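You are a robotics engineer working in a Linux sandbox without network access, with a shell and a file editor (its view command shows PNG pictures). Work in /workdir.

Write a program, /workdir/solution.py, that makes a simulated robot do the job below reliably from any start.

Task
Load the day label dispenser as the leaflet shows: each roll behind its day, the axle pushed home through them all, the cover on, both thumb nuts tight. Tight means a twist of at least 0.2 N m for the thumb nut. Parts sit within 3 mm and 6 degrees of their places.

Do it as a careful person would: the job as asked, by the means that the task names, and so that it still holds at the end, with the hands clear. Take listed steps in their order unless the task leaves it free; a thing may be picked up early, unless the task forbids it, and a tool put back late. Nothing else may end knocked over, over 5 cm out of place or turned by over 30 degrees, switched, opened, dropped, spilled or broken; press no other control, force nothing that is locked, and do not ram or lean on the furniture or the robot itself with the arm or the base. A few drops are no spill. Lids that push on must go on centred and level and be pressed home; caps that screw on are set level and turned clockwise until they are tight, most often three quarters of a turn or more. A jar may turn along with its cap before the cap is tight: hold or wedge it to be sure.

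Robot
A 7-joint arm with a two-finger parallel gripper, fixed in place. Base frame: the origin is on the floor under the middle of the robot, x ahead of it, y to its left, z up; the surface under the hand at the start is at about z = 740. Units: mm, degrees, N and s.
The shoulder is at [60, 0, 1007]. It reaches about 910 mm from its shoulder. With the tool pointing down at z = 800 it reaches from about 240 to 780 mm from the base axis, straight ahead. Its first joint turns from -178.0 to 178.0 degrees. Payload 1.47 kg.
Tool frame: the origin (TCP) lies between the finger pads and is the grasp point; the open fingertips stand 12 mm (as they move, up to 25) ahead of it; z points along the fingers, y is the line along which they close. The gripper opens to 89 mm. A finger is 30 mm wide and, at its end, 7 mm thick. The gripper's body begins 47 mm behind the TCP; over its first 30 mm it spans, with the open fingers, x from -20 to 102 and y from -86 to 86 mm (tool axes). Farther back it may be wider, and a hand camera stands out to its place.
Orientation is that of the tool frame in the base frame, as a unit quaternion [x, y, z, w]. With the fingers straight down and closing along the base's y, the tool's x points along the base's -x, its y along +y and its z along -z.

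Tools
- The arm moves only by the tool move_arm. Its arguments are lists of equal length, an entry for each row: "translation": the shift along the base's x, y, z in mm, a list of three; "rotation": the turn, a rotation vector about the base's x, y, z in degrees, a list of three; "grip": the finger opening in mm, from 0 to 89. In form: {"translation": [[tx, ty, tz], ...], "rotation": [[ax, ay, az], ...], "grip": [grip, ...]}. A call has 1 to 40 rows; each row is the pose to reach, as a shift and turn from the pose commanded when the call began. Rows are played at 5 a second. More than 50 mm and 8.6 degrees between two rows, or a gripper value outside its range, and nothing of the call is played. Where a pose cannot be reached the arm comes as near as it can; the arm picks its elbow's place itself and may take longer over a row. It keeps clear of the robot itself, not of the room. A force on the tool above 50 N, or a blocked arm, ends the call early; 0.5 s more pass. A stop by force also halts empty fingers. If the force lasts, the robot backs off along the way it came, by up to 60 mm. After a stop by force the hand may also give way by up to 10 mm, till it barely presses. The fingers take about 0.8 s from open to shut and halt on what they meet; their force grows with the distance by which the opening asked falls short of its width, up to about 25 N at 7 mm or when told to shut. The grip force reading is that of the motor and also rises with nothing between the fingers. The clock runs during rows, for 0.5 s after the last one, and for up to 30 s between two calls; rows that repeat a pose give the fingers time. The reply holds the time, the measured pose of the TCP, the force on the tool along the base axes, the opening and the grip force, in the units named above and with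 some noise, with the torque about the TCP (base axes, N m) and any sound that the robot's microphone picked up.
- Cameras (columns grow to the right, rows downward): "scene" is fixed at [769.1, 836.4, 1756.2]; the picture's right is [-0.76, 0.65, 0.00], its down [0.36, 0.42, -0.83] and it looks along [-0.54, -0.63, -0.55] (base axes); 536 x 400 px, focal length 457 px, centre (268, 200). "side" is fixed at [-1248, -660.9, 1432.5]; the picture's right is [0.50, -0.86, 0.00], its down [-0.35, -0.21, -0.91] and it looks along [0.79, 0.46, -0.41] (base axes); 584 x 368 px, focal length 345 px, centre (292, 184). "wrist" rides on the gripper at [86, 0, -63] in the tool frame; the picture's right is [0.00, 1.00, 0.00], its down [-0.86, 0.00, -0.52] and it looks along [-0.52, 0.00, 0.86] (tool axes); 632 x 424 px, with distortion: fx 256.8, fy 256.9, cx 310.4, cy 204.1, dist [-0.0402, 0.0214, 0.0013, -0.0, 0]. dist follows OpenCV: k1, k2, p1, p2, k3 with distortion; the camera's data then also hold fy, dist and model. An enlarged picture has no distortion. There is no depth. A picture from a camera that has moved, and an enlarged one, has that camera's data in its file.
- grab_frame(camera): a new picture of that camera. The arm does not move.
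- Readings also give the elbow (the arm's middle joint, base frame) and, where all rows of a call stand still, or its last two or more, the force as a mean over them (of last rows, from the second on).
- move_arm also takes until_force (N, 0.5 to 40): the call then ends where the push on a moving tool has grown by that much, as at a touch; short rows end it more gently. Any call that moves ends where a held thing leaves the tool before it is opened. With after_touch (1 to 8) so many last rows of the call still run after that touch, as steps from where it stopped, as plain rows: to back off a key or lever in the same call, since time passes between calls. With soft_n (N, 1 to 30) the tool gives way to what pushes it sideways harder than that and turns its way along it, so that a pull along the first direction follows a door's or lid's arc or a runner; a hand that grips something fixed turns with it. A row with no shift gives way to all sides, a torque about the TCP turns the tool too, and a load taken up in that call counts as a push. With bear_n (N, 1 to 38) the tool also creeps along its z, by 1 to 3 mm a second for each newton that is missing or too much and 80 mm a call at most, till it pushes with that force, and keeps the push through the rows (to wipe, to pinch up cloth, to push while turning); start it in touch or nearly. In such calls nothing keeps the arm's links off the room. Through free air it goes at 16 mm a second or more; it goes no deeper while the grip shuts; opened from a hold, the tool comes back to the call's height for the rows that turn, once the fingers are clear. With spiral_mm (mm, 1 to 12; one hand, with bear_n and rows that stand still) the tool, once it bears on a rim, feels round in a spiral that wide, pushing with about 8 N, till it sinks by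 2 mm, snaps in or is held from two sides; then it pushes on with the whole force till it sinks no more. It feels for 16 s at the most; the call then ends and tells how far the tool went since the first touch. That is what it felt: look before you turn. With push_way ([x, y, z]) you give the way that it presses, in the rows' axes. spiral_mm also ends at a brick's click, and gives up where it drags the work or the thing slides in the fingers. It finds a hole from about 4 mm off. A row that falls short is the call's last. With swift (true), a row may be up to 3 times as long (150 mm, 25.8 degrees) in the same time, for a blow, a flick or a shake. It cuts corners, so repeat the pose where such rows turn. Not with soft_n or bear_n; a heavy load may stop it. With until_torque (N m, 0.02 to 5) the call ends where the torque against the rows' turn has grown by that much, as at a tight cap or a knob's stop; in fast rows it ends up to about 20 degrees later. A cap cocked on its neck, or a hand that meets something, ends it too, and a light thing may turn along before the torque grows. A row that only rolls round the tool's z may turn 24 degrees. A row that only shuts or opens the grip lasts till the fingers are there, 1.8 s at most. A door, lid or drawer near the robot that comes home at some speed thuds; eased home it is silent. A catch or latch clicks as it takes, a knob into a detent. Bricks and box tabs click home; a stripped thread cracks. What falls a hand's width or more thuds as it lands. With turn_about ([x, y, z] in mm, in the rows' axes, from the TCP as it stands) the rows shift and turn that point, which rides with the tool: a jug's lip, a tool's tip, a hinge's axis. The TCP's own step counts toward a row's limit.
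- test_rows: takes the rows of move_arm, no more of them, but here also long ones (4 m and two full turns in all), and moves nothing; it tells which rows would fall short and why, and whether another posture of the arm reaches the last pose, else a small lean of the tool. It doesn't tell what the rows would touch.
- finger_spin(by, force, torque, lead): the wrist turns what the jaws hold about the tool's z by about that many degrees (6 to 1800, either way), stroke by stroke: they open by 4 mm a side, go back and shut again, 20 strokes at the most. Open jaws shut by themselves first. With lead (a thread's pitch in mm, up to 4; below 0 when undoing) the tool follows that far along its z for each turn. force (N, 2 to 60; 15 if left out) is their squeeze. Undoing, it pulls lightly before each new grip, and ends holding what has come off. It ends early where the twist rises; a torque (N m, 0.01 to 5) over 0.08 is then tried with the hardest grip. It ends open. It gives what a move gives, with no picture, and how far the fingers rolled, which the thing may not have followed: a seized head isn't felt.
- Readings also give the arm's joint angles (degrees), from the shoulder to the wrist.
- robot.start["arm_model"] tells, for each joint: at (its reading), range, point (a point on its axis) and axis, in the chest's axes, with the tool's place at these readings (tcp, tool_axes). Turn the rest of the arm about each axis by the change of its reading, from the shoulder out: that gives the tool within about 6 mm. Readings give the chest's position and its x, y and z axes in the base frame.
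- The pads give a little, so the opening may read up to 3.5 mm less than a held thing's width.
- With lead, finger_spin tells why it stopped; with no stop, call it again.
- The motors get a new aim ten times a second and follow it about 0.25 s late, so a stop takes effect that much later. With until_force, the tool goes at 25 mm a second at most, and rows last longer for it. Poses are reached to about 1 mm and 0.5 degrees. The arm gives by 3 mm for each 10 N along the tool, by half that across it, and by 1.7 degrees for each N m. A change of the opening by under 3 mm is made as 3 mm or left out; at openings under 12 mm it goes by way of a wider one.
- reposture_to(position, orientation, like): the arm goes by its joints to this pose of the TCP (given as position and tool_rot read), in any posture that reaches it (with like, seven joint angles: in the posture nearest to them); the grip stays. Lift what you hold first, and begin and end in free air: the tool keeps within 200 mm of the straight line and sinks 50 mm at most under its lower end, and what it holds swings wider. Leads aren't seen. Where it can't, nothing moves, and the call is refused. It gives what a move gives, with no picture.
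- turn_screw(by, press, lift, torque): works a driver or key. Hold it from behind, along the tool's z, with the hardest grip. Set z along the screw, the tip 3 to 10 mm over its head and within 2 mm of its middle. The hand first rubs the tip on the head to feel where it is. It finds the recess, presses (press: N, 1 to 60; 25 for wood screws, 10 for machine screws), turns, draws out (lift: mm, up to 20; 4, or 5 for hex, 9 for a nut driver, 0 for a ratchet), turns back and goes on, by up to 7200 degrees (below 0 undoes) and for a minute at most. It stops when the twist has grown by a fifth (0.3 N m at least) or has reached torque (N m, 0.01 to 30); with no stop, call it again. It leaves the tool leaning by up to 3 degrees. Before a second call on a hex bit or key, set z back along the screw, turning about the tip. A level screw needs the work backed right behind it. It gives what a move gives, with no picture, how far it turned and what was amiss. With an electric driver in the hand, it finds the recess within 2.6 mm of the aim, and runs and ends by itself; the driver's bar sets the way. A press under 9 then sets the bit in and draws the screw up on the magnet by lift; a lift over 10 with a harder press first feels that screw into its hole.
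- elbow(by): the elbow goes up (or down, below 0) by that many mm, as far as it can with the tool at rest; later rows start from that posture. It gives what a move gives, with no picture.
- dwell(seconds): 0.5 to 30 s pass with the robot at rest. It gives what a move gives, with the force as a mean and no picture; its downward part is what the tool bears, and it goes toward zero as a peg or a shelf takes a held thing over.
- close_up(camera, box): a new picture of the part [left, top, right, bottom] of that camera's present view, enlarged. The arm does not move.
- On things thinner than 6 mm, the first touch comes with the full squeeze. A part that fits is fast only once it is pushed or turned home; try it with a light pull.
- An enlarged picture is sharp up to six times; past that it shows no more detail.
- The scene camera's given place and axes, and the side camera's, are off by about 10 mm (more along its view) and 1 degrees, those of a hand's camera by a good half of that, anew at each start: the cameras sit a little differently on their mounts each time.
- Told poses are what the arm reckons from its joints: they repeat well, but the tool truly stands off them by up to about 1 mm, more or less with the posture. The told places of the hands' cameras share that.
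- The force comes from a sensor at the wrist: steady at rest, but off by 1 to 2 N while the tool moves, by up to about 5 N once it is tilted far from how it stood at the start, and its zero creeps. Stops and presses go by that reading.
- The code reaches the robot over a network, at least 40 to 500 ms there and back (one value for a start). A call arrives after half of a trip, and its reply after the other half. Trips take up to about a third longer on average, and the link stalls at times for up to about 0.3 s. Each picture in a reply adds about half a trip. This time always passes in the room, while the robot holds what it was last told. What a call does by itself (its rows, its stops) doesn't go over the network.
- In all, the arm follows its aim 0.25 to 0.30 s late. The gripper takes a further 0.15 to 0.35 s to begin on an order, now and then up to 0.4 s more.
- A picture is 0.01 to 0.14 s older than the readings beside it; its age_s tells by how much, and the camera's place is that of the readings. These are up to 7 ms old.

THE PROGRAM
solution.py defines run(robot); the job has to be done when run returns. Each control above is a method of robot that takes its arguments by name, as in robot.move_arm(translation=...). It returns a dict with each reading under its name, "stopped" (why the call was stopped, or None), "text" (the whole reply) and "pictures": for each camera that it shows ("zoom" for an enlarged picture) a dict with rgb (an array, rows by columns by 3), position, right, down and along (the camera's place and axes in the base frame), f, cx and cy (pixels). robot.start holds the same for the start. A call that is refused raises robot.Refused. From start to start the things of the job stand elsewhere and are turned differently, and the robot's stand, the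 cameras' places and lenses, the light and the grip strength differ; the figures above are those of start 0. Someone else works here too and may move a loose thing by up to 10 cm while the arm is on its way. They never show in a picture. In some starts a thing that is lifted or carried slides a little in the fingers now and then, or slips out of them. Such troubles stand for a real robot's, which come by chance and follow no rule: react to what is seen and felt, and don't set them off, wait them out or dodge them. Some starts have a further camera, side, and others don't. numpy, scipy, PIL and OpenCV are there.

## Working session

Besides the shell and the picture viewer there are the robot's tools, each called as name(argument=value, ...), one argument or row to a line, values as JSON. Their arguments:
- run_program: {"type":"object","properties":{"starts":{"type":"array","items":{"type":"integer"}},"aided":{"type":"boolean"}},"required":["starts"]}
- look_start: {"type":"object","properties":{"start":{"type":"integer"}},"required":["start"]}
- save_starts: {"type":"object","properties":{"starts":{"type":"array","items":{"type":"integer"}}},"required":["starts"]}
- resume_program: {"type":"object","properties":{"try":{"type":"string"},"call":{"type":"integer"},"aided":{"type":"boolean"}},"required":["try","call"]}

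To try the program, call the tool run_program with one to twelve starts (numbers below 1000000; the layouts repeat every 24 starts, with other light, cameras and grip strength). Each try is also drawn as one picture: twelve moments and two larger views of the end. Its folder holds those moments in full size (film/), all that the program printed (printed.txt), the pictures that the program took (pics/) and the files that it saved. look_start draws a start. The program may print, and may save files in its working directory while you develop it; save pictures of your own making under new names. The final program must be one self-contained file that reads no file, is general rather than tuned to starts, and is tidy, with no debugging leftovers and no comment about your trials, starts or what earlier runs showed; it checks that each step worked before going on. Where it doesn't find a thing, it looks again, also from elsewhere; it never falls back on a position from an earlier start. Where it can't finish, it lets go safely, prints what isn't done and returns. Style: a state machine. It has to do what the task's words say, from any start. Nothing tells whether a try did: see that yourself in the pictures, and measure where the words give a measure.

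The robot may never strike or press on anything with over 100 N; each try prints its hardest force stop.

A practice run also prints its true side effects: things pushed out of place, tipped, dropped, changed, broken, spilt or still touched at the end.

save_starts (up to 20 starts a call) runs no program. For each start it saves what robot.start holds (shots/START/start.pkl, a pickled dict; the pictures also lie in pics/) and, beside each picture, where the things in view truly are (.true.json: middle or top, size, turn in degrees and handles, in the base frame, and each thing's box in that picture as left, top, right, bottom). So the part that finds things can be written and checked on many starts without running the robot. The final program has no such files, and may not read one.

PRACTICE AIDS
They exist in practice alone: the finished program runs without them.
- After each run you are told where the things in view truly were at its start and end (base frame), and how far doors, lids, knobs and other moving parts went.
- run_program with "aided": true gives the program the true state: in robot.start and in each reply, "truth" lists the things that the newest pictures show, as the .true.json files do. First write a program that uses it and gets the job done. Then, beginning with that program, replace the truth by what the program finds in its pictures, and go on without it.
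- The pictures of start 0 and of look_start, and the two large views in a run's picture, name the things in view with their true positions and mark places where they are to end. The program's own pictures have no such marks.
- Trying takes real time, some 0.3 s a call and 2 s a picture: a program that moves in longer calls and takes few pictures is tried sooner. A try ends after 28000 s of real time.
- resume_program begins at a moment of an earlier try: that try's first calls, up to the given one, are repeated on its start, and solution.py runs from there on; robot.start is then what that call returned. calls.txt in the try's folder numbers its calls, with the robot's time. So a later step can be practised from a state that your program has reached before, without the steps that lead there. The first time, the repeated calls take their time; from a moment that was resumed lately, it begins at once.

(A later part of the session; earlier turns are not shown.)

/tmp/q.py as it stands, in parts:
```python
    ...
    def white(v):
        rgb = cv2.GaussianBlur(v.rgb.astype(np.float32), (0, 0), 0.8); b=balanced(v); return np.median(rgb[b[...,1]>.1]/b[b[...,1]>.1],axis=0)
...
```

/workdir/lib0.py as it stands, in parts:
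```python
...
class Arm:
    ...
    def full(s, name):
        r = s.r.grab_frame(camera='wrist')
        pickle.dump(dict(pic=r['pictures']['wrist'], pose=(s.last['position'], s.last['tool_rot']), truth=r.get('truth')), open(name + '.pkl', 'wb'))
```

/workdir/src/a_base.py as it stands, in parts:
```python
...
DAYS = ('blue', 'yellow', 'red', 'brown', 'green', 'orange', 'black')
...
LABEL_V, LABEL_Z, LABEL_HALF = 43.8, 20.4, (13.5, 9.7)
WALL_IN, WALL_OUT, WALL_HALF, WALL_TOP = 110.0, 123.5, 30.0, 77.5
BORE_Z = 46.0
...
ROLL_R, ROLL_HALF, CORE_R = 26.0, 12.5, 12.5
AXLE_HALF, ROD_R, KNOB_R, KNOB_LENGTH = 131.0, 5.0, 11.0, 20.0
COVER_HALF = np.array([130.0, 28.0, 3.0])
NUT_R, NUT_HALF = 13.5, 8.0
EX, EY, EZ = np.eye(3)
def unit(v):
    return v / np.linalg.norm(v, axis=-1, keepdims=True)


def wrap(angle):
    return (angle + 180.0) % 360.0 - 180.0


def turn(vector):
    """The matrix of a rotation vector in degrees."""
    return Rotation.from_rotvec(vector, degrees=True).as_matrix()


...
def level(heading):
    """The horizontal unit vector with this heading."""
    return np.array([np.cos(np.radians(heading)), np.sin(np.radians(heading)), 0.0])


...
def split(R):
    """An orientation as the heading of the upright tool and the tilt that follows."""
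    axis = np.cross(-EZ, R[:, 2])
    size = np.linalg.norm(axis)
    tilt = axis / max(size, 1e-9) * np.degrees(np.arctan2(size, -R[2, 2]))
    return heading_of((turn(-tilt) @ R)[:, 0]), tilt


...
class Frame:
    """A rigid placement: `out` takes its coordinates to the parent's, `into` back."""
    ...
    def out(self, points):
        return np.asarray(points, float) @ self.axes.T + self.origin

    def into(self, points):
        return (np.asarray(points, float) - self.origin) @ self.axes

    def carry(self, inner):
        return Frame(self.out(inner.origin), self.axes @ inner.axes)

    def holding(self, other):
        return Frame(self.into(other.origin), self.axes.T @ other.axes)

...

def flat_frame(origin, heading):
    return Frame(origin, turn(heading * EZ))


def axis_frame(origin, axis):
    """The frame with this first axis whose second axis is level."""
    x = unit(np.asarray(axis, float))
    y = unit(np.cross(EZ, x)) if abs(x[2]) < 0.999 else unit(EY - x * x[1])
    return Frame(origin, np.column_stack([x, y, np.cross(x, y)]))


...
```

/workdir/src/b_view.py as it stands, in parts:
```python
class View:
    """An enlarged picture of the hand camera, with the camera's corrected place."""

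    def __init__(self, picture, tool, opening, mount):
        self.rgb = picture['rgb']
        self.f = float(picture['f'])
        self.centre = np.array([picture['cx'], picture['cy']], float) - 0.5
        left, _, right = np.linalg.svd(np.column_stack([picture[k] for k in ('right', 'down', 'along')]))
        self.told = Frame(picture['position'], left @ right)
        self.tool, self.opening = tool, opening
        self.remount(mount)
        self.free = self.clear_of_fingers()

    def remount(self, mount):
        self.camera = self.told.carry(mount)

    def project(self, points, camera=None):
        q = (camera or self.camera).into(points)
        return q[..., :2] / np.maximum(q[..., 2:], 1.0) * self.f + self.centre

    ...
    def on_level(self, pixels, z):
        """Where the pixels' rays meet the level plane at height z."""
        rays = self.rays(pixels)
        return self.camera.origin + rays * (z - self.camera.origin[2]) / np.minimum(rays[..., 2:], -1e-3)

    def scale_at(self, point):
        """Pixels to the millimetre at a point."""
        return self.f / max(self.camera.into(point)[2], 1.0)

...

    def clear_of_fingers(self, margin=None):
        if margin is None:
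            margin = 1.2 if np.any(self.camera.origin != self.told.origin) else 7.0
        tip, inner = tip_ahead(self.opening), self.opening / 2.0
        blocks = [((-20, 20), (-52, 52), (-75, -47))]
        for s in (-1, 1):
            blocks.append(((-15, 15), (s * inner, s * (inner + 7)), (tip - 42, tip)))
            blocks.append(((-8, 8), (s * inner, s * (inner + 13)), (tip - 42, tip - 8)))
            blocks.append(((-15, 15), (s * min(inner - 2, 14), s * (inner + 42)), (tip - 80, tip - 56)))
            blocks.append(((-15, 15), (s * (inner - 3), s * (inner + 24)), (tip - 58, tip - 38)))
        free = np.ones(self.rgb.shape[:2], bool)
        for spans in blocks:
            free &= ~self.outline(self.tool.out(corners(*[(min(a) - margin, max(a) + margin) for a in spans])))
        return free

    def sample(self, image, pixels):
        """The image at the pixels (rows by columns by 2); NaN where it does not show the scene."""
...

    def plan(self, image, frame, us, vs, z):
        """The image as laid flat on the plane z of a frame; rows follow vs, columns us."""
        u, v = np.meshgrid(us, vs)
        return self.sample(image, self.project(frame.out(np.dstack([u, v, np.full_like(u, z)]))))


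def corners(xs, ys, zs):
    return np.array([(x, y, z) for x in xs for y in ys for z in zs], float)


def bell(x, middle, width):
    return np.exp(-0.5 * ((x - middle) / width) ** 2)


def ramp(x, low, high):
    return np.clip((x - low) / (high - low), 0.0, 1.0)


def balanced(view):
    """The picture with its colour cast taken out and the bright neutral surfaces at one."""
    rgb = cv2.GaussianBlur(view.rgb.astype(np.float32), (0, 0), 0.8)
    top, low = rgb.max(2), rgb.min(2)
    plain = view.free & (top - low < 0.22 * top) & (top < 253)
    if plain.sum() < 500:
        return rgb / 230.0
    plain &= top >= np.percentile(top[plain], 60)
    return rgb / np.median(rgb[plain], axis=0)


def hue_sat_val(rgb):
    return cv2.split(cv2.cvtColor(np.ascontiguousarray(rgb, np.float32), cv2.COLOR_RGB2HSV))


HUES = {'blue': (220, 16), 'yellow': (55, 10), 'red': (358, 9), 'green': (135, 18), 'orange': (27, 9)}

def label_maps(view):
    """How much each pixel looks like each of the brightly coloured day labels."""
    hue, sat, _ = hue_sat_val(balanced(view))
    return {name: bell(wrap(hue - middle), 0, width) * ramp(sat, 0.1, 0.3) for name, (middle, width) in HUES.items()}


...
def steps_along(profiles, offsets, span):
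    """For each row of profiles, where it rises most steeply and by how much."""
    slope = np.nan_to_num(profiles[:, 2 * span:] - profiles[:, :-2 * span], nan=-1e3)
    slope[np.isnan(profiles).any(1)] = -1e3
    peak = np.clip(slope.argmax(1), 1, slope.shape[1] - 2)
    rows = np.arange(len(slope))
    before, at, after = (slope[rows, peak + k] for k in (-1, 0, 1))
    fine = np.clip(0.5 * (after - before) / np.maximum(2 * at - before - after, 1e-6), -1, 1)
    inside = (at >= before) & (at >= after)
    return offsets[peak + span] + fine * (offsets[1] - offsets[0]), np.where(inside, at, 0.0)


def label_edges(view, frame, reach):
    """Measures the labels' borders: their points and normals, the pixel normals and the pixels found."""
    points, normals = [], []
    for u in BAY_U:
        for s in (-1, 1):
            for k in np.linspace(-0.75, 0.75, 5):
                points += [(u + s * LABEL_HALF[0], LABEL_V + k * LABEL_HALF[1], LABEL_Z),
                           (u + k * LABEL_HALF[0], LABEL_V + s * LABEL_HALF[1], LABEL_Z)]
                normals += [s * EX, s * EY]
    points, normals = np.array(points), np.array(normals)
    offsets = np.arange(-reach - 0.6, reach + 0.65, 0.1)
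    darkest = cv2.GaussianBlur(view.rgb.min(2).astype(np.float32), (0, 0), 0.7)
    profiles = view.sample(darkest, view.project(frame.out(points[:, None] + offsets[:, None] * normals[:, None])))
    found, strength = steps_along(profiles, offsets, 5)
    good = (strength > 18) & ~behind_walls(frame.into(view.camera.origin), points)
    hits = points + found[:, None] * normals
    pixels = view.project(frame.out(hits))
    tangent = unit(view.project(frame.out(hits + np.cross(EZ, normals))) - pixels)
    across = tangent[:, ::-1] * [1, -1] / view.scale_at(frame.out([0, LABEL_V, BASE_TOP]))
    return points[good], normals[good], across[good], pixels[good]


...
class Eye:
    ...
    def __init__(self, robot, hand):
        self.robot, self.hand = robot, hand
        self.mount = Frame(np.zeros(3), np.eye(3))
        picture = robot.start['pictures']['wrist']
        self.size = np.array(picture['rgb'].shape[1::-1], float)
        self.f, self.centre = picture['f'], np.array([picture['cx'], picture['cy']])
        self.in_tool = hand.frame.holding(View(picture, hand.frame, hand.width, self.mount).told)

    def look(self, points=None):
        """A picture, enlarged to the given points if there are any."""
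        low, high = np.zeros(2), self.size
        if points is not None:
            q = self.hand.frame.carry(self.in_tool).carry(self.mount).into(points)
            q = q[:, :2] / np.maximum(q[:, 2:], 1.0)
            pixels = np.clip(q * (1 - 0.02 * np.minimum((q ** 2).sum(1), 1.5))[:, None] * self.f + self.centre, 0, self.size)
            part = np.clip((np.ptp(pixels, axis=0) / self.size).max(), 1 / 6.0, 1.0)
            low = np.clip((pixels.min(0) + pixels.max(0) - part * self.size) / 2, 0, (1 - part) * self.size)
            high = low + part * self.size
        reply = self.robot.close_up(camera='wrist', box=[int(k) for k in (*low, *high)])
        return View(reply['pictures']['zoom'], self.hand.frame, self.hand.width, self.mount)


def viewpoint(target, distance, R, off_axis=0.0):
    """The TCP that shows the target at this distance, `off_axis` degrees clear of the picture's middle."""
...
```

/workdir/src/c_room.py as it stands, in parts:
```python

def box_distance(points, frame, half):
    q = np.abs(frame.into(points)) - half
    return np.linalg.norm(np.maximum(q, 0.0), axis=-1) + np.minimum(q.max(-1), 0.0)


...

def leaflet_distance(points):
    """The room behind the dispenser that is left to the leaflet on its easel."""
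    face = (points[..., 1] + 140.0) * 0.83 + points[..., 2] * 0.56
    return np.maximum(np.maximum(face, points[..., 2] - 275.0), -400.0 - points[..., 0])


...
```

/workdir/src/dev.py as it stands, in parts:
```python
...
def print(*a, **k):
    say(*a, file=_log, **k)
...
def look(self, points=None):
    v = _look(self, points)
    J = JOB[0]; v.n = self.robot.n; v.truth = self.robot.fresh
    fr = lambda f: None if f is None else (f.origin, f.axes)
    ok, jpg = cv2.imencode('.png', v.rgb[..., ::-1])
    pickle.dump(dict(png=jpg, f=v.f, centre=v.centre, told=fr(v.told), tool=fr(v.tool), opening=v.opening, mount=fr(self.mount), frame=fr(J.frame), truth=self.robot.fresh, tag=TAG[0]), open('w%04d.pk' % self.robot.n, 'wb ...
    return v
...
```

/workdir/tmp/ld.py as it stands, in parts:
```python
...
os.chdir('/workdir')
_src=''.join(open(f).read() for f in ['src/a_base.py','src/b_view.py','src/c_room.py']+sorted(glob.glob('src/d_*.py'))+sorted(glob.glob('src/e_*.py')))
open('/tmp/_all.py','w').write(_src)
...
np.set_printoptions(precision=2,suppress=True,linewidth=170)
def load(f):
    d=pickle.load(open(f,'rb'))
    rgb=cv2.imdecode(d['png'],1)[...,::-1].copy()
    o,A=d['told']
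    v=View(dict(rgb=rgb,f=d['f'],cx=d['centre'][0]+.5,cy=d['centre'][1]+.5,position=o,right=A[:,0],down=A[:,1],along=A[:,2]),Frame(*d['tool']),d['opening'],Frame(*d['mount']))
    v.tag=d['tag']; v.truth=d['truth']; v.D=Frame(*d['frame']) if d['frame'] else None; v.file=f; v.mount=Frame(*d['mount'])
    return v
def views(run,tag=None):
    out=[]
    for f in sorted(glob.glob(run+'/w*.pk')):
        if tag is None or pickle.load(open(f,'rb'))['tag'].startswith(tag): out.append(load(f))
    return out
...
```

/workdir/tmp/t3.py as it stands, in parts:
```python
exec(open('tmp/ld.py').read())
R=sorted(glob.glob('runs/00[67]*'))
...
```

View /workdir/tmp/a.png

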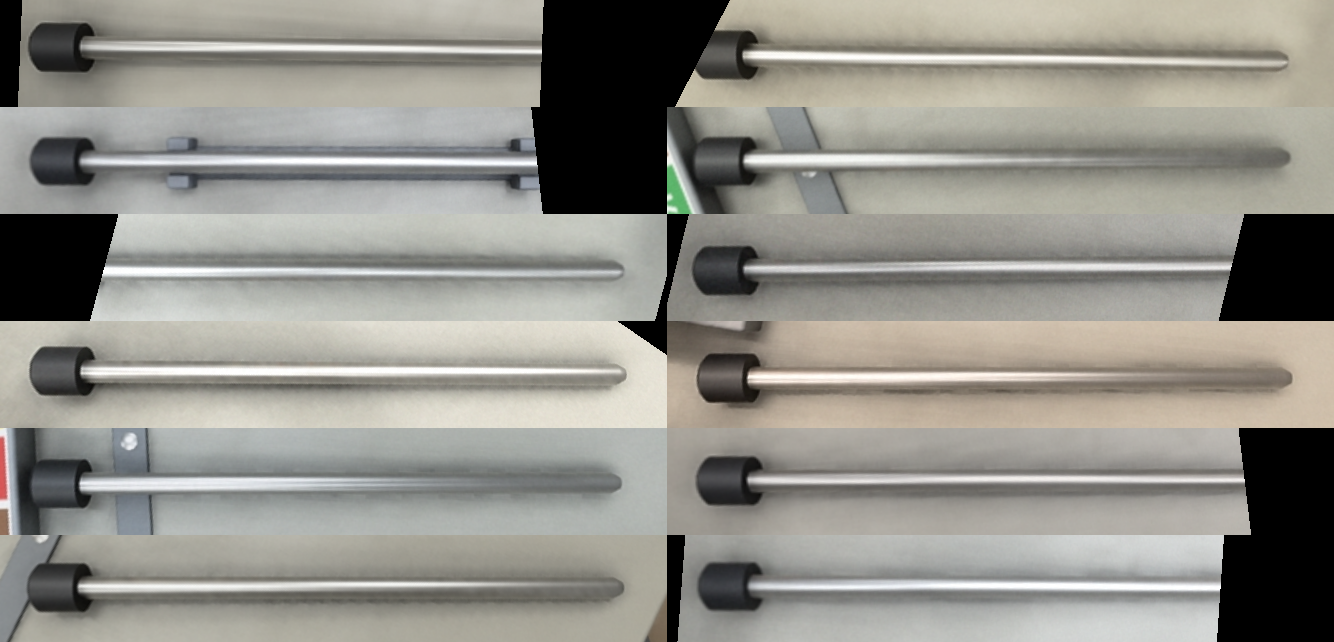

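```bash
cd /workdir && python3 - <<'E'
s=open('src/b_view.py').read()
# views carry their own white and can be expressed in the dispenser's frame
s=s.replace('''    def __init__(self, picture, tool, opening, mount):
        self.rgb = picture['rgb']''','''    def __init__(self, picture, tool, opening, mount, within=WORLD, tint=None):
        self.rgb = picture['rgb']''')
s=s.replace('''        self.told = Frame(picture['position'], left @ right)
        self.tool, self.opening = tool, opening
        self.remount(mount)
        self.free = self.clear_of_fingers()
''','''        self.told = within.holding(Frame(picture['position'], left @ right))
        self.tool, self.opening = within.holding(tool), opening
        self.remount(mount)
        self.free = self.clear_of_fingers(1.2 if mount.origin.any() else 7.0)
        smooth = cv2.GaussianBlur(self.rgb.astype(np.float32), (0, 0), 0.8)
        self.white = white_of(smooth, self.free) if tint is None else tint
        self.colour = (smooth / self.white).astype(np.float32)
        self.hue, self.sat, self.val = cv2.split(cv2.cvtColor(self.colour, cv2.COLOR_RGB2HSV))
''')
s=s.replace('''    def clear_of_fingers(self, margin=None):
        if margin is None:
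            margin = 1.2 if np.any(self.camera.origin != self.told.origin) else 7.0
''','''    def clear_of_fingers(self, margin):
''')
old=s[s.index('def balanced(view):'):s.index('HUES = {')]
s=s.replace(old,'''def white_of(rgb, free):
    """The colour of a picture's bright neutral surfaces, which is mostly the table's."""
    top, low = rgb.max(2), rgb.min(2)
    plain = free & (top - low < 0.22 * top) & (top < 253)
    if plain.sum() < 500:
        return np.full(3, 230.0)
    plain &= top >= np.percentile(top[plain], 60)
    return np.median(rgb[plain], axis=0)


''')
s=s.replace('''    hue, sat, _ = hue_sat_val(balanced(view))
    return {name: bell(wrap(hue - middle), 0, width) * ramp(sat, 0.1, 0.3) for name, (middle, width) in HUES.items()}
''','''    return {name: view.hued(*hue) * ramp(view.sat, 0.1, 0.3) for name, hue in HUES.items()}
''')
s=s.replace('''    def plan(self, image''','''    def hued(self, middle, width):
        return bell(wrap(self.hue - middle), 0.0, width)

    def plan(self, image''')
s=s.replace('''    slope[np.isnan(profiles).any(1)] = -1e3
''','')
s=s.replace("inside = (at >= before) & (at >= after)","inside = (at >= before) & (at >= after) & (np.minimum(before, after) > -1e3)")
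s=s.replace("    good = (strength > 18) & ~behind","    good = (strength > 18) & np.isfinite(profiles).all(1) & ~behind")
s=s.replace('''        self.mount = Frame(np.zeros(3), np.eye(3))
''','''        self.mount, self.within, self.tint = WORLD, WORLD, None
''')
s=s.replace("q = self.hand.frame.carry(self.in_tool).carry(self.mount).into(points)","q = self.hand.frame.carry(self.in_tool).carry(self.mount).into(self.within.out(points))")
s=s.replace("self.hand.frame, self.hand.width, self.mount)\n\n\ndef viewpoint","self.hand.frame, self.hand.width, self.mount, self.within, self.tint)\n\n\ndef viewpoint")
open('src/b_view.py','w').write(s)
s=open('src/a_base.py').read()
s=s.replace('''def flat_frame(origin''','''WORLD = Frame(np.zeros(3), np.eye(3))


def flat_frame(origin''')
open('src/a_base.py','w').write(s)
s=open('tmp/ld.py').read()
old=s[s.index('def load(f):'):s.index('def views(')]
s=s.replace(old,'''_tints={}
def tint_of(run):
    if run not in _tints:
        _tints[run]=None
        fs=[f for f in sorted(glob.glob(run+'/w*.pk')) if pickle.load(open(f,'rb'))['tag'] in ('survey',)]
        if not fs: fs=[f for f in sorted(glob.glob(run+'/w*.pk')) if pickle.load(open(f,'rb'))['tag'] in ('locate',)][-1:]
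        if not fs: fs=[f for f in sorted(glob.glob('runs/009_start1/w*.pk')) if pickle.load(open(f,'rb'))['tag'] in ('locate',)][-1:]
        _tints[run]=load(fs[0],False).white
    return _tints[run]
def load(f,tinted=True):
    d=pickle.load(open(f,'rb'))
    rgb=cv2.imdecode(d['png'],1)[...,::-1].copy()
    o,A=d['told']
    D=Frame(*d['frame']) if d['frame'] else None
    within=WORLD if (D is None or d.get('inD') or d['tag'] in ('locate','calib')) else D
    tint=d['tint'] if 'tint' in d else tint_of(os.path.dirname(f)) if tinted else None
    v=View(dict(rgb=rgb,f=d['f'],cx=d['centre'][0]+.5,cy=d['centre'][1]+.5,position=o,right=A[:,0],down=A[:,1],along=A[:,2]),Frame(*d['tool']),d['opening'],Frame(*d['mount']),within,tint)
    v.tag=d['tag']; v.truth=d['truth']; v.D=D; v.file=f; v.mount=Frame(*d['mount']); v.extra=d.get('extra')
    return v
def true_of(v,name):
    return [(v.D.into(t['centre']),wrap(t['yaw']-v.D.heading),t['tilt']) for t in v.truth or [] if name in t['name']]
''')
open('tmp/ld.py','w').write(s)
s=open('src/dev.py').read()
s=s.replace("truth=self.robot.fresh, tag=TAG[0])","truth=self.robot.fresh, tag=TAG[0], inD=True, tint=self.tint, extra=flat(getattr(J, 'parts', None)))")
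open('src/dev.py','w').write(s)
E
cat > src/d_parts.py <<'E'


def lathe(*rings):
    """Points on circles about the first axis, each given as (place along it, radius)."""
    a = np.linspace(0.0, 2 * np.pi, 60, endpoint=False)
    return np.vstack([np.column_stack([np.full(len(a), x), r * np.cos(a), r * np.sin(a)]) for x, r in rings])


class Solid:
    """A convex piece of a part: a body of revolution about the first axis, or a box."""

    def __init__(self, points):
        self.points = points
        self.round = len(points) > 8
        low, high = points.min(0), points.max(0)
        self.middle, self.half = (low + high) / 2, (high - low) / 2

    def distance(self, points):
        q = np.abs(points - self.middle)
        if self.round:
            return outside(np.stack([q[..., 0], np.hypot(q[..., 1], q[..., 2])], -1) - self.half[:2])
        return outside(q - self.half)

    def outline(self, eye, gap):
        """Points along its outline as seen from the eye, and the outline's direction at each."""
        rays = unit(self.points - eye)
        facing = axis_frame(eye, rays.mean(0)).into(self.points)
        flat = (facing[:, 1:] / np.maximum(facing[:, :1], 1.0) * 1000.0).astype(np.float32)
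        order = cv2.convexHull(flat, clockwise=False, returnPoints=False).ravel()
        loop = self.points[np.append(order, order[0])]
        run = np.append(0.0, np.cumsum(np.linalg.norm(np.diff(loop, axis=0), axis=1)))
        places = np.arange(gap / 2, run[-1], gap)
        piece = np.searchsorted(run, places) - 1
        along = unit(np.diff(loop, axis=0))[piece]
        return loop[piece] + along * (places - run[piece])[:, None], along


SHAPES = {
    'roll': [Solid(lathe((-ROLL_HALF, ROLL_R), (ROLL_HALF, ROLL_R)))],
    'axle': [Solid(lathe((-AXLE_HALF, KNOB_R - 1.5), (1.5 - AXLE_HALF, KNOB_R), (KNOB_LENGTH - AXLE_HALF, KNOB_R))),
             Solid(lathe((KNOB_LENGTH - AXLE_HALF, ROD_R), (AXLE_HALF - 5.0, ROD_R), (AXLE_HALF, 3.0)))],
    'cover': [Solid(corners(*[(-half, half) for half in COVER_HALF]))],
    'nut': [Solid(lathe((-NUT_HALF, NUT_R), (NUT_HALF, NUT_R)))],
}


class Part:
    """A loose part and its pose in the dispenser's frame, as far as that is known."""

    def __init__(self, kind, name):
        self.kind, self.name = kind, name
        self.pose = None
        self.fitted = False

    @property
    def solids(self):
        return SHAPES[self.kind]

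    @property
    def points(self):
        return np.vstack([solid.points for solid in self.solids])

    def distance(self, points, pose=None):
        inside = (pose or self.pose).into(points)
        return np.min([solid.distance(inside) for solid in self.solids], axis=0)

    def likeness(self, view):
        """How much each pixel looks like this part; it falls by about one across its outline."""
        if self.kind == 'cover':
            gleam = ramp(view.rgb.min(2).astype(np.float32), 232.0, 248.0) * ramp(view.val, 1.04, 1.12)
            return np.maximum(view.hued(213, 25) * ramp(view.sat, 0.03, 0.17) * ramp(view.val, 0.4, 0.6), gleam)
        if self.kind != 'roll':
            return -np.log(view.val + 0.1)
        if self.name == 'black':
            red, green, blue = cv2.split(view.colour)
            tinge = np.maximum(np.abs(green - red), np.abs(blue - green) - 0.03) / (view.val + 0.08)
            return ramp(view.val, 0.75, 0.4) * ramp(tinge, 0.2, 0.06)
        return view.hued(*ROLL_HUES[self.name]) * ramp(view.sat, *((0.3, 0.55) if self.name == 'blue' else (0.1, 0.35)))


ROLL_HUES = dict(HUES, brown=(23, 10))


def hidden(points, eye, obstacles, skip=0.0):
    """Which points have an obstacle between them and the eye, farther off than `skip`."""
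    way = eye - points
    steps = np.arange(skip + 1.0, 150.0, 4.0)[:, None, None]
    along = points + np.minimum(steps, np.linalg.norm(way, axis=1)[:, None]) * unit(way)
    return np.any([(distance(along) < 0.8).any(0) for distance in obstacles], axis=0) if obstacles else np.zeros(len(points), bool)


def outline_edges(view, image, part, pose, reach, obstacles):
    """Looks for the part's outline near where the pose puts it.

    Gives, for the outline's visible points: the points, the outward direction in
    the picture (per mm), the pixel of the steepest fall of `image`, and that fall.
    """
    eye = pose.into(view.camera.origin)
    points, along = [], []
    for solid in part.solids:
        p, t = solid.outline(eye, max(2.0, solid.half.max() / 40.0))
        alone = ~hidden(p, eye, [other.distance for other in part.solids if other is not solid])
        points.append(p[alone])
        along.append(t[alone])
    points, along = np.vstack(points), np.vstack(along)
    places = pose.out(points)
    pixels = view.project(places)
    keep = np.isfinite(view.sample(image, pixels[None])[0]) & (view.camera.into(places)[:, 2] > 20.0)
    keep[keep] = ~hidden(places[keep], view.camera.origin, obstacles, 3.0)
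    points, along, places, pixels = points[keep], along[keep], places[keep], pixels[keep]
    if not len(points):
        return points, pixels, pixels, np.zeros(0)
    normals = unit(view.project(pose.out(points + 0.2 * along)) - pixels)[:, ::-1] * [1, -1]
    scale = view.f / view.camera.into(places)[:, 2:]
    span = max(0.12 * reach, 1.5 / np.median(scale))
    offsets = np.arange(-reach - span, reach + 1.1 * span, span / 4.0)
    profiles = view.sample(image, pixels[:, None] + offsets[:, None] * (normals * scale)[:, None])
    found, fall = steps_along(-profiles, offsets, 4)
    return points, normals / scale, pixels + found[:, None] * normals * scale, fall


def fit_outline(part, pose, views, spread, reaches, obstacles=(), axes=np.eye(3), images=None):
    """Moves the part until its outline lies on the edges in the views.

    `spread` tells how far it may be off: mm along and degrees about the `axes`.
    Gives the pose and the share of the visible outline that was found there.
    """
    images = images or [part.likeness(view) for view in views]
    spread = np.asarray(spread, float)

    def placed(x):
        return Frame(pose.origin + axes @ x[:3], turn(axes @ x[3:]) @ pose.axes)

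    def gaps(x):
        at = placed(x)
        return np.concatenate([((view.project(at.out(points)) - pixels) * normals).sum(1)
                               for view, (points, normals, pixels, _) in zip(views, edges)])

    x = np.zeros(6)
    for reach in reaches:
        edges = [outline_edges(view, image, part, placed(x), reach, obstacles) for view, image in zip(views, images)]
        fall = np.concatenate([edge[3] for edge in edges])
        if len(fall) < 12:
            return pose, 0.0
        slack = 0.1 + 0.2 * reach
        weight = ramp(fall, 0.03, 0.3)
        for _ in range(3):
            root = np.sqrt(weight / (1.0 + (gaps(x) / slack) ** 2)) / max(slack, 0.5)
            x = least_squares(lambda x: np.append(root * gaps(x), x / spread), x, max_nfev=3).x
    near = max(0.6, 1.0 / min(view.scale_at(pose.origin) for view in views))
    return placed(x), float(np.mean((fall > 0.08) & (np.abs(gaps(x)) < near)))


def work_area(view):
    """The pixels that look steeply enough at the table around the dispenser, less its day strip."""
    rows, cols = np.indices(view.free.shape)
    pixels = np.dstack([cols, rows])
    u, v, _ = view.on_level(pixels, 0.0).transpose(2, 0, 1)
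    strip = view.outline(corners((-112, 112), (LABEL_V - 12, LABEL_V + 12), (LABEL_Z,)))
    return view.free & ~strip & (view.rays(pixels)[..., 2] < -0.72) & (u > -560) & (u < 310) & (v > -185) & (v < 430)


def patches(view, mask, smallest):
    """The convex outlines of a mask's patches, without lines and specks under `smallest` mm."""
    scale = view.f / view.camera.origin[2]

    def disc(size):
        return cv2.getStructuringElement(cv2.MORPH_ELLIPSE, (int(size * scale) | 1,) * 2)

    mask = cv2.morphologyEx(mask.astype(np.uint8), cv2.MORPH_CLOSE, disc(5.0))
    outlines, _ = cv2.findContours(mask, cv2.RETR_EXTERNAL, cv2.CHAIN_APPROX_SIMPLE)
    mask = cv2.morphologyEx(cv2.drawContours(mask, outlines, -1, 1, -1), cv2.MORPH_OPEN, disc(smallest))
    outlines, _ = cv2.findContours(mask, cv2.RETR_EXTERNAL, cv2.CHAIN_APPROX_SIMPLE)
    return [cv2.convexHull(outline).astype(np.float32) for outline in outlines if cv2.contourArea(outline) > 10]


def centre_of(outline):
    m = cv2.moments(outline)
    return np.array([m['m10'], m['m01']]) / m['m00']


def match_patch(view, points, patch, stances):
    """The stance (height, axis) in which a convex body covers a patch best: (overlap, pose)."""
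    best, middle = (0.0, None), centre_of(patch)
    for height, axis in stances:
        pose = axis_frame(view.on_level(middle, height), axis)
        shape = cv2.convexHull(view.project(pose.out(points)).astype(np.float32))
        shift = middle - centre_of(shape)
        shared = cv2.intersectConvexConvex(shape + shift.astype(np.float32), patch)[0]
        overlap = shared / (cv2.contourArea(shape) + cv2.contourArea(patch) - shared)
        if overlap > best[0]:
            best = (overlap, Frame(view.on_level(middle + shift, height), pose.axes))
    return best


def stances(flat, *on_edge):
    return [(flat, EZ)] + [(height, level(heading)) for height in on_edge for heading in range(-90, 90, 10)]


def spot_roll(view, area, part):
    """The best match for a roll in an overview: (overlap, pose)."""
    best = (0.0, None)
    for patch in patches(view, area & (part.likeness(view) > 0.4), 10.0):
        inside = cv2.fillConvexPoly(np.zeros(area.shape, np.uint8), patch.astype(np.int32), 1).astype(bool)
        if part.name in ('brown', 'orange'):
            bright = np.percentile(view.val[inside & (view.sat > 0.15)], 70) * view.white[1] / white_of(view.rgb, area)[1]
            if (bright > 0.88) != (part.name == 'orange'):
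                continue
        best = max(best, match_patch(view, part.points, patch, stances(ROLL_HALF, 28.0, BORE_Z)), key=lambda m: m[0])
    return best


def dark_patches(view, area):
    table = np.median(view.val[area & (view.sat < 0.1)])
    tray = view.outline(corners((-402, -177), (-88, 67), (0, 5))) & (view.hued(190, 25) * view.sat > 0.15)
    return patches(view, area & ~tray & (view.val < 0.56 * table), 13.0)


def spot_axle(view, area, patches):
    """The best match for the axle, a knob with a dark-flanked rod: (score, pose)."""
    best = (0.0, None)
    knob = SHAPES['axle'][0]
    shade = np.log(view.val + 0.1)
    headings = np.radians(np.arange(0.0, 360.0, 0.5))[:, None]
    along = np.arange(16.0, 240.0, 4.0)
    for patch in patches:
        overlap, pose = match_patch(view, knob.points - knob.middle, patch, stances(KNOB_R, KNOB_R))
        if overlap < 0.55:
            continue

        def lane(side):
            x, y = along * np.cos(headings) - side * np.sin(headings), along * np.sin(headings) + side * np.cos(headings)
            return view.sample(shade, view.project(pose.origin + np.dstack([x, y, np.broadcast_to(-0.023 * along, x.shape)])))

        flanks = [lane(s * 12.0) - np.minimum(lane(s * 3.0), lane(s * 5.5)) for s in (-1, 1)]
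        evidence = np.minimum(*flanks)
        seen = np.isfinite(evidence).mean(1) > 0.55
        score = np.where(seen, np.mean(np.nan_to_num(np.clip(evidence / 0.12, -1, 1), nan=0.4), axis=1), 0.0)
        score = np.convolve(np.tile(score, 3), np.ones(3) / 3, 'same')[len(score):-len(score)]
        if score.max() > best[0]:
            axis = unit(level(np.degrees(headings[score.argmax(), 0])) - 0.023 * EZ)
            best = (score.max(), axis_frame(pose.origin - knob.middle[0] * axis, axis))
    return best


def spot_nuts(view, patches):
    """The matches for thumb nuts, best first: (overlap, pose)."""
    found = [match_patch(view, SHAPES['nut'][0].points, patch, stances(NUT_HALF, NUT_R)) for patch in patches]
    return sorted([match for match in found if match[0] > 0.7], key=lambda match: -match[0])


def spot_cover(view, area, part):
    """The best match for the cover, a bluish rectangle: (score, pose)."""
    image = part.likeness(view) * ramp(view.sat, 0.45, 0.3)
    image[view.outline(corners((-WALL_OUT, WALL_OUT), (-30, 30), (0, 60)))] = 0.0
    image[~area] = 0.0
    res, steps = 2.0, np.arange(-330.0, 331.0, 2.0)
    best = (0.0, None)
    for heading in np.arange(-90.0, 90.0, 2.0):
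        frame = flat_frame(view.camera.origin * [1, 1, 0], heading)
        flat = np.nan_to_num(view.plan(image, frame, steps, steps, 16.0))
        inner = (2 * COVER_HALF[:2] / res).astype(int) | 1
        sums = [cv2.boxFilter(flat, -1, tuple(map(int, size)), normalize=False) for size in (inner, inner + 8)]
        score = (2 * sums[0] - sums[1]) / inner.prod()
        row, col = np.unravel_index(score.argmax(), score.shape)
        if score[row, col] > best[0]:
            best = (score[row, col], Frame(frame.out([steps[col], steps[row], 15.0]), frame.axes))
    return best
E
python3 - <<'E'
s=open('/workdir/src/c_room.py').read()
old=s[s.index('def box_distance'):s.index('def leaflet_distance')]
s=s.replace(old,'''def outside(excess):
    """The signed distance to a box, from how far a point lies beyond it along each axis."""
    return np.linalg.norm(np.maximum(excess, 0.0), axis=-1) + np.minimum(excess.max(-1), 0.0)


def block(us, vs, zs):
    low, high = np.array([us, vs, zs], float).T
    return lambda points: outside(np.abs(points - (low + high) / 2) - (high - low) / 2)


''')
open('/workdir/src/c_room.py','w').write(s)
E
cat > tmp/t_spot.py <<'E'
exec(open('tmp/ld.py').read())
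for r in sorted(glob.glob('runs/00[67]_*')):
    V=views(r,'survey')
    for v in (V[0],V[2]):
        t0=time.time(); area=work_area(v); s=r[5:]+' '
        for n in DAYS:
            sc,p=spot_roll(v,area,Part('roll',n)); T=true_of(v,n+' label')
            s+='%s %.2f '%(n[:3],sc)+('%2.0f %3.0f|'%(np.linalg.norm((p.origin-T[0][0])[:2]),p.heading if abs(p.axes[2,0])<.5 else 999) if p and T else '  -   |')
        P=dark_patches(v,area); sc,p=spot_axle(v,area,P); T=true_of(v,'axle')
        s+=' axle %.2f '%sc+('%.0f %.1f'%(np.linalg.norm(p.origin-T[0][0]),wrap(p.heading-T[0][1]-180)) if p and T else '')
        T=true_of(v,'thumb'); s+=' nuts '+' '.join('%.2f:%.0f%s'%(sc,min([np.linalg.norm(p.origin-t[0]) for t in T]+[999]),'' if p.axes[2,0]>.5 else 's') for sc,p in spot_nuts(v,P))
        sc,p=spot_cover(v,area,Part('cover','cover')); T=true_of(v,'cover')
        s+=' cov %.2f '%sc+('%.0f %.1f'%(np.linalg.norm(p.origin-T[0][0]),wrap(2*(p.heading-T[0][1]))/2) if p and T else '')
        print(s,'%.1fs'%(time.time()-t0))
E
python3 tmp/t_spot.py
```

```text
006_start0 blu 0.94  1   0|yel 0.96  3   0|red 0.97  3   0|bro 0.86  2   0|gre 0.97  2   0|ora 0.89  1   0|bla 0.91  3   0| axle 0.27 57 8.6 nuts 0.92:2 0.85:7s cov 0.88 3 0.1 1.4s
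006_start0 blu 0.00   -   |yel 0.47 14 -40|red 0.00   -   |bro 0.73  5 -20|gre 0.00   -   |ora 0.00   -   |bla 0.59 407  20| axle 0.98 3 0.6 nuts 0.89:7s 0.74:59s cov 0.89 3 0.1 1.1s
006_start14 blu 0.94  3   0|yel 0.91  3   0|red 0.95  3   0|bro 0.85  1   0|gre 0.96  2   0|ora 0.88  2   0|bla 0.91 118   0| axle 0.33 195 -163.3 nuts 0.84:3 0.77:7s 0.72:163s cov 0.76 11 9.2 1.2s
006_start14 blu 0.87  5   0|yel 0.75  6  80|red 0.14 19 -90|bro 0.47 25   0|gre 0.31 17 -80|ora 0.00   -   |bla 0.49 187 -30| axle 1.00 3 0.7 nuts 0.88:9s 0.87:8s 0.71:118s cov 0.89 4 3.2 1.4s
006_start4 blu 0.92  2   0|yel 0.95  5   0|red 0.96  2   0|bro 0.83  1   0|gre 0.96  2   0|ora 0.90  2   0|bla 0.87  1   0| axle 0.87 9 0.2 nuts 0.82:8s 0.79:7s 0.72:93s cov 0.45 10 -0.8 1.2s
006_start4 blu 0.00   -   |yel 0.00   -   |red 0.00   -   |bro 0.63  6  40|gre 0.00   -   |ora 0.00   -   |bla 0.60 405  20| axle 0.93 9 0.2 nuts 0.85:6s 0.84:6s 0.71:94s cov 0.88 2 -0.8 1.0s
007_start1 blu 0.93  1   0|yel 0.95  4   0|red 0.97  1   0|bro 0.82  1   0|gre 0.96  1   0|ora 0.90  1   0|bla 0.88  1   0| axle 0.74 8 1.1 nuts 0.81:7s 0.80:220s 0.74:6s cov 0.77 3 -0.9 1.4s
007_start1 blu 0.00   -   |yel 0.31 18 -40|red 0.00   -   |bro 0.72  5 -20|gre 0.00   -   |ora 0.00   -   |bla 0.70 301  30| axle 0.83 2 0.6 nuts 0.87:7s 0.84:227 cov 0.87 1 1.1 1.2s
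007_start11 blu 0.95  0   0|yel 0.95  4   0|red 0.97  2   0|bro 0.82  2   0|gre 0.95  3   0|ora 0.92  2   0|bla 0.86  1   0| axle 0.33 219 87.4 nuts 0.87:2 cov 0.75 4 -0.1 1.1s
007_start11 blu 0.00   -   |yel 0.27 17 -40|red 0.00   -   |bro 0.68  5 -30|gre 0.00   -   |ora 0.00   -   |bla 0.52 405  20| axle 0.78 3 0.9 nuts 0.84:7s 0.78:127s cov 0.89 2 -0.1 1.1s
007_start12 blu 0.92  1   0|yel 0.94  6   0|red 0.96  2   0|bro 0.85  1   0|gre 0.97  2   0|ora 0.91  3   0|bla 0.87  1   0| axle 0.89 1 -0.5 nuts 0.85:2 0.75:108s 0.75:2 cov 0.39 63 -42.0 1.4s
007_start12 blu 0.00   -   |yel 0.07 25 -60|red 0.00   -   |bro 0.80  1  10|gre 0.00   -   |ora 0.00   -   |bla 0.64 404  20| axle 0.38 105 14.5 nuts 0.88:7s cov 0.91 2 -0.0 1.1s
007_start13 blu 0.93  1   0|yel 0.94  5   0|red 0.95  0   0|bro 0.88  0   0|gre 0.96  0   0|ora 0.90  1   0|bla 0.92 119   0| axle 0.82 3 -0.6 nuts 0.82:1 0.80:7s 0.76:50s cov 0.91 2 0.9 1.3s
007_start13 blu 0.89  2   0|yel 0.79  6  60|red 0.12 24 -90|bro 0.47 24   0|gre 0.10 24 -80|ora 0.00   -   |bla 0.58 403  20| axle 0.96 2 0.4 nuts 0.88:7s 0.85:8s 0.73:53s cov 0.90 1 0.9 1.3s
007_start15 blu 0.93  3   0|yel 0.94  7   0|red 0.95  3   0|bro 0.87  2   0|gre 0.96  3   0|ora 0.89  3   0|bla 0.84  1  10| axle 0.37 226 -154.6 nuts 0.83:3 0.83:7s cov 0.88 1 -0.1 1.4s
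007_start15 blu 0.00   -   |yel 0.93  3   0|red 0.00   -   |bro 0.66 27 999|gre 0.48  7  80|ora 0.00   -   |bla 0.68 11  70| axle 0.54 175 93.9 nuts 0.93:6s 0.87:7s 0.84:129s cov 0.90 2 -0.1 1.3s
007_start2 blu 0.90  1   0|yel 0.93  6   0|red 0.97  3   0|bro 0.82  2   0|gre 0.95  3   0|ora 0.91  2   0|bla 0.87  2   0| axle 0.31 183 -99.6 nuts 0.86:6s 0.80:7s 0.78:209s cov 0.77 3 -0.1 1.2s
007_start2 blu 0.00   -   |yel 0.70  5 -20|red 0.00   -   |bro 0.88  3   0|gre 0.00   -   |ora 0.00   -   |bla 0.57 331  20| axle 0.82 4 -0.1 nuts 0.88:216 0.86:6s cov 0.92 2 -0.1 1.1s
007_start3 blu 0.89  1   0|yel 0.95  4   0|red 0.97  1   0|bro 0.85  1   0|gre 0.96  0   0|ora 0.91  0   0|bla 0.88  1   0| axle 0.99 1 0.0 nuts 0.75:6s 0.71:73s cov 0.76 36 5.0 1.5s
007_start3 blu 0.00   -   |yel 0.77  6 -20|red 0.00   -   |bro 0.90  0   0|gre 0.00   -   |ora 0.00   -   |bla 0.95 127   0| axle 0.92 1 0.0 nuts 0.81:7s cov 0.85 1 1.0 1.1s
007_start5 blu 0.91  2   0|yel 0.94  4   0|red 0.97  2   0|bro 0.82  2   0|gre 0.97  1   0|ora 0.92  1   0|bla 0.87  2   0| axle 0.46 1 -1.0 nuts 0.85:7s 0.80:6s 0.70:244s cov 0.70 30 9.0 1.4s
007_start5 blu 0.00   -   |yel 0.45 16 -40|red 0.00   -   |bro 0.69  6 -30|gre 0.00   -   |ora 0.00   -   |bla 0.60 406  20| axle 0.80 3 -1.0 nuts 0.78:248s cov 0.88 6 1.0 1.1s
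007_start6 blu 0.89  2   0|yel 0.92  5   0|red 0.97  1   0|bro 0.86  1   0|gre 0.95  1   0|ora 0.88  1   0|bla 0.85  1   0| axle 0.77 1 0.4 nuts 0.81:7s 0.76:6s cov 0.80 2 0.9 1.2s
007_start6 blu 0.89  2   0|yel 0.57 16 -80|red 0.27 19 -90|bro 0.47 24   0|gre 0.42 18 -80|ora 0.00   -   |bla 0.72 204  20| axle 0.56 3 0.9 nuts 0.88:8s 0.86:7s 0.81:77s 0.72:91s cov 0.87 1 0.9 1.4s
007_start7 blu 0.87  2   0|yel 0.92  4   0|red 0.96  1   0|bro 0.83  1   0|gre 0.95  1   0|ora 0.88  0   0|bla 0.85  2   0| axle 0.30 285 72.3 nuts 0.81:6s 0.78:1 cov 0.34 297 0.3 1.3s
007_start7 blu 0.00   -   |yel 0.07 26 -60|red 0.00   -   |bro 0.79  3  20|gre 0.00   -   |ora 0.00   -   |bla 0.80 198 999| axle 0.61 1 -0.2 nuts 0.86:7s 0.73:247s cov 0.91 2 0.3 1.1s
007_start8 blu 0.91  2   0|yel 0.95  5   0|red 0.96  0   0|bro 0.85  1   0|gre 0.96  1   0|ora 0.90  1   0|bla 0.89  1   0| axle 0.39 1 0.5 nuts 0.89:1 0.75:6s cov 0.37 41 -23.0 1.3s
007_start8 blu 0.00   -   |yel 0.00   -   |red 0.00   -   |bro 0.75  4  20|gre 0.00   -   |ora 0.00   -   |bla 0.54 406  20| axle 0.52 1 -0.0 nuts 0.87:7s cov 0.87 2 1.0 0.8s
007_start9 blu 0.92  2   0|yel 0.93  6   0|red 0.97  1   0|bro 0.79  0   0|gre 0.97  1   0|ora 0.89  2   0|bla 0.88  0   0| axle 0.83 9 -0.0 nuts 0.85:1 0.77:6s 0.74:99s cov 0.90 3 1.0 0.9s
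007_start9 blu 0.00   -   |yel 0.44 15 -30|red 0.00   -   |bro 0.79  2 -10|gre 0.00   -   |ora 0.00   -   |bla 0.54 407  20| axle 0.88 9 -0.0 nuts 0.73:8s 0.70:98s cov 0.91 1 -1.0 0.9s
```

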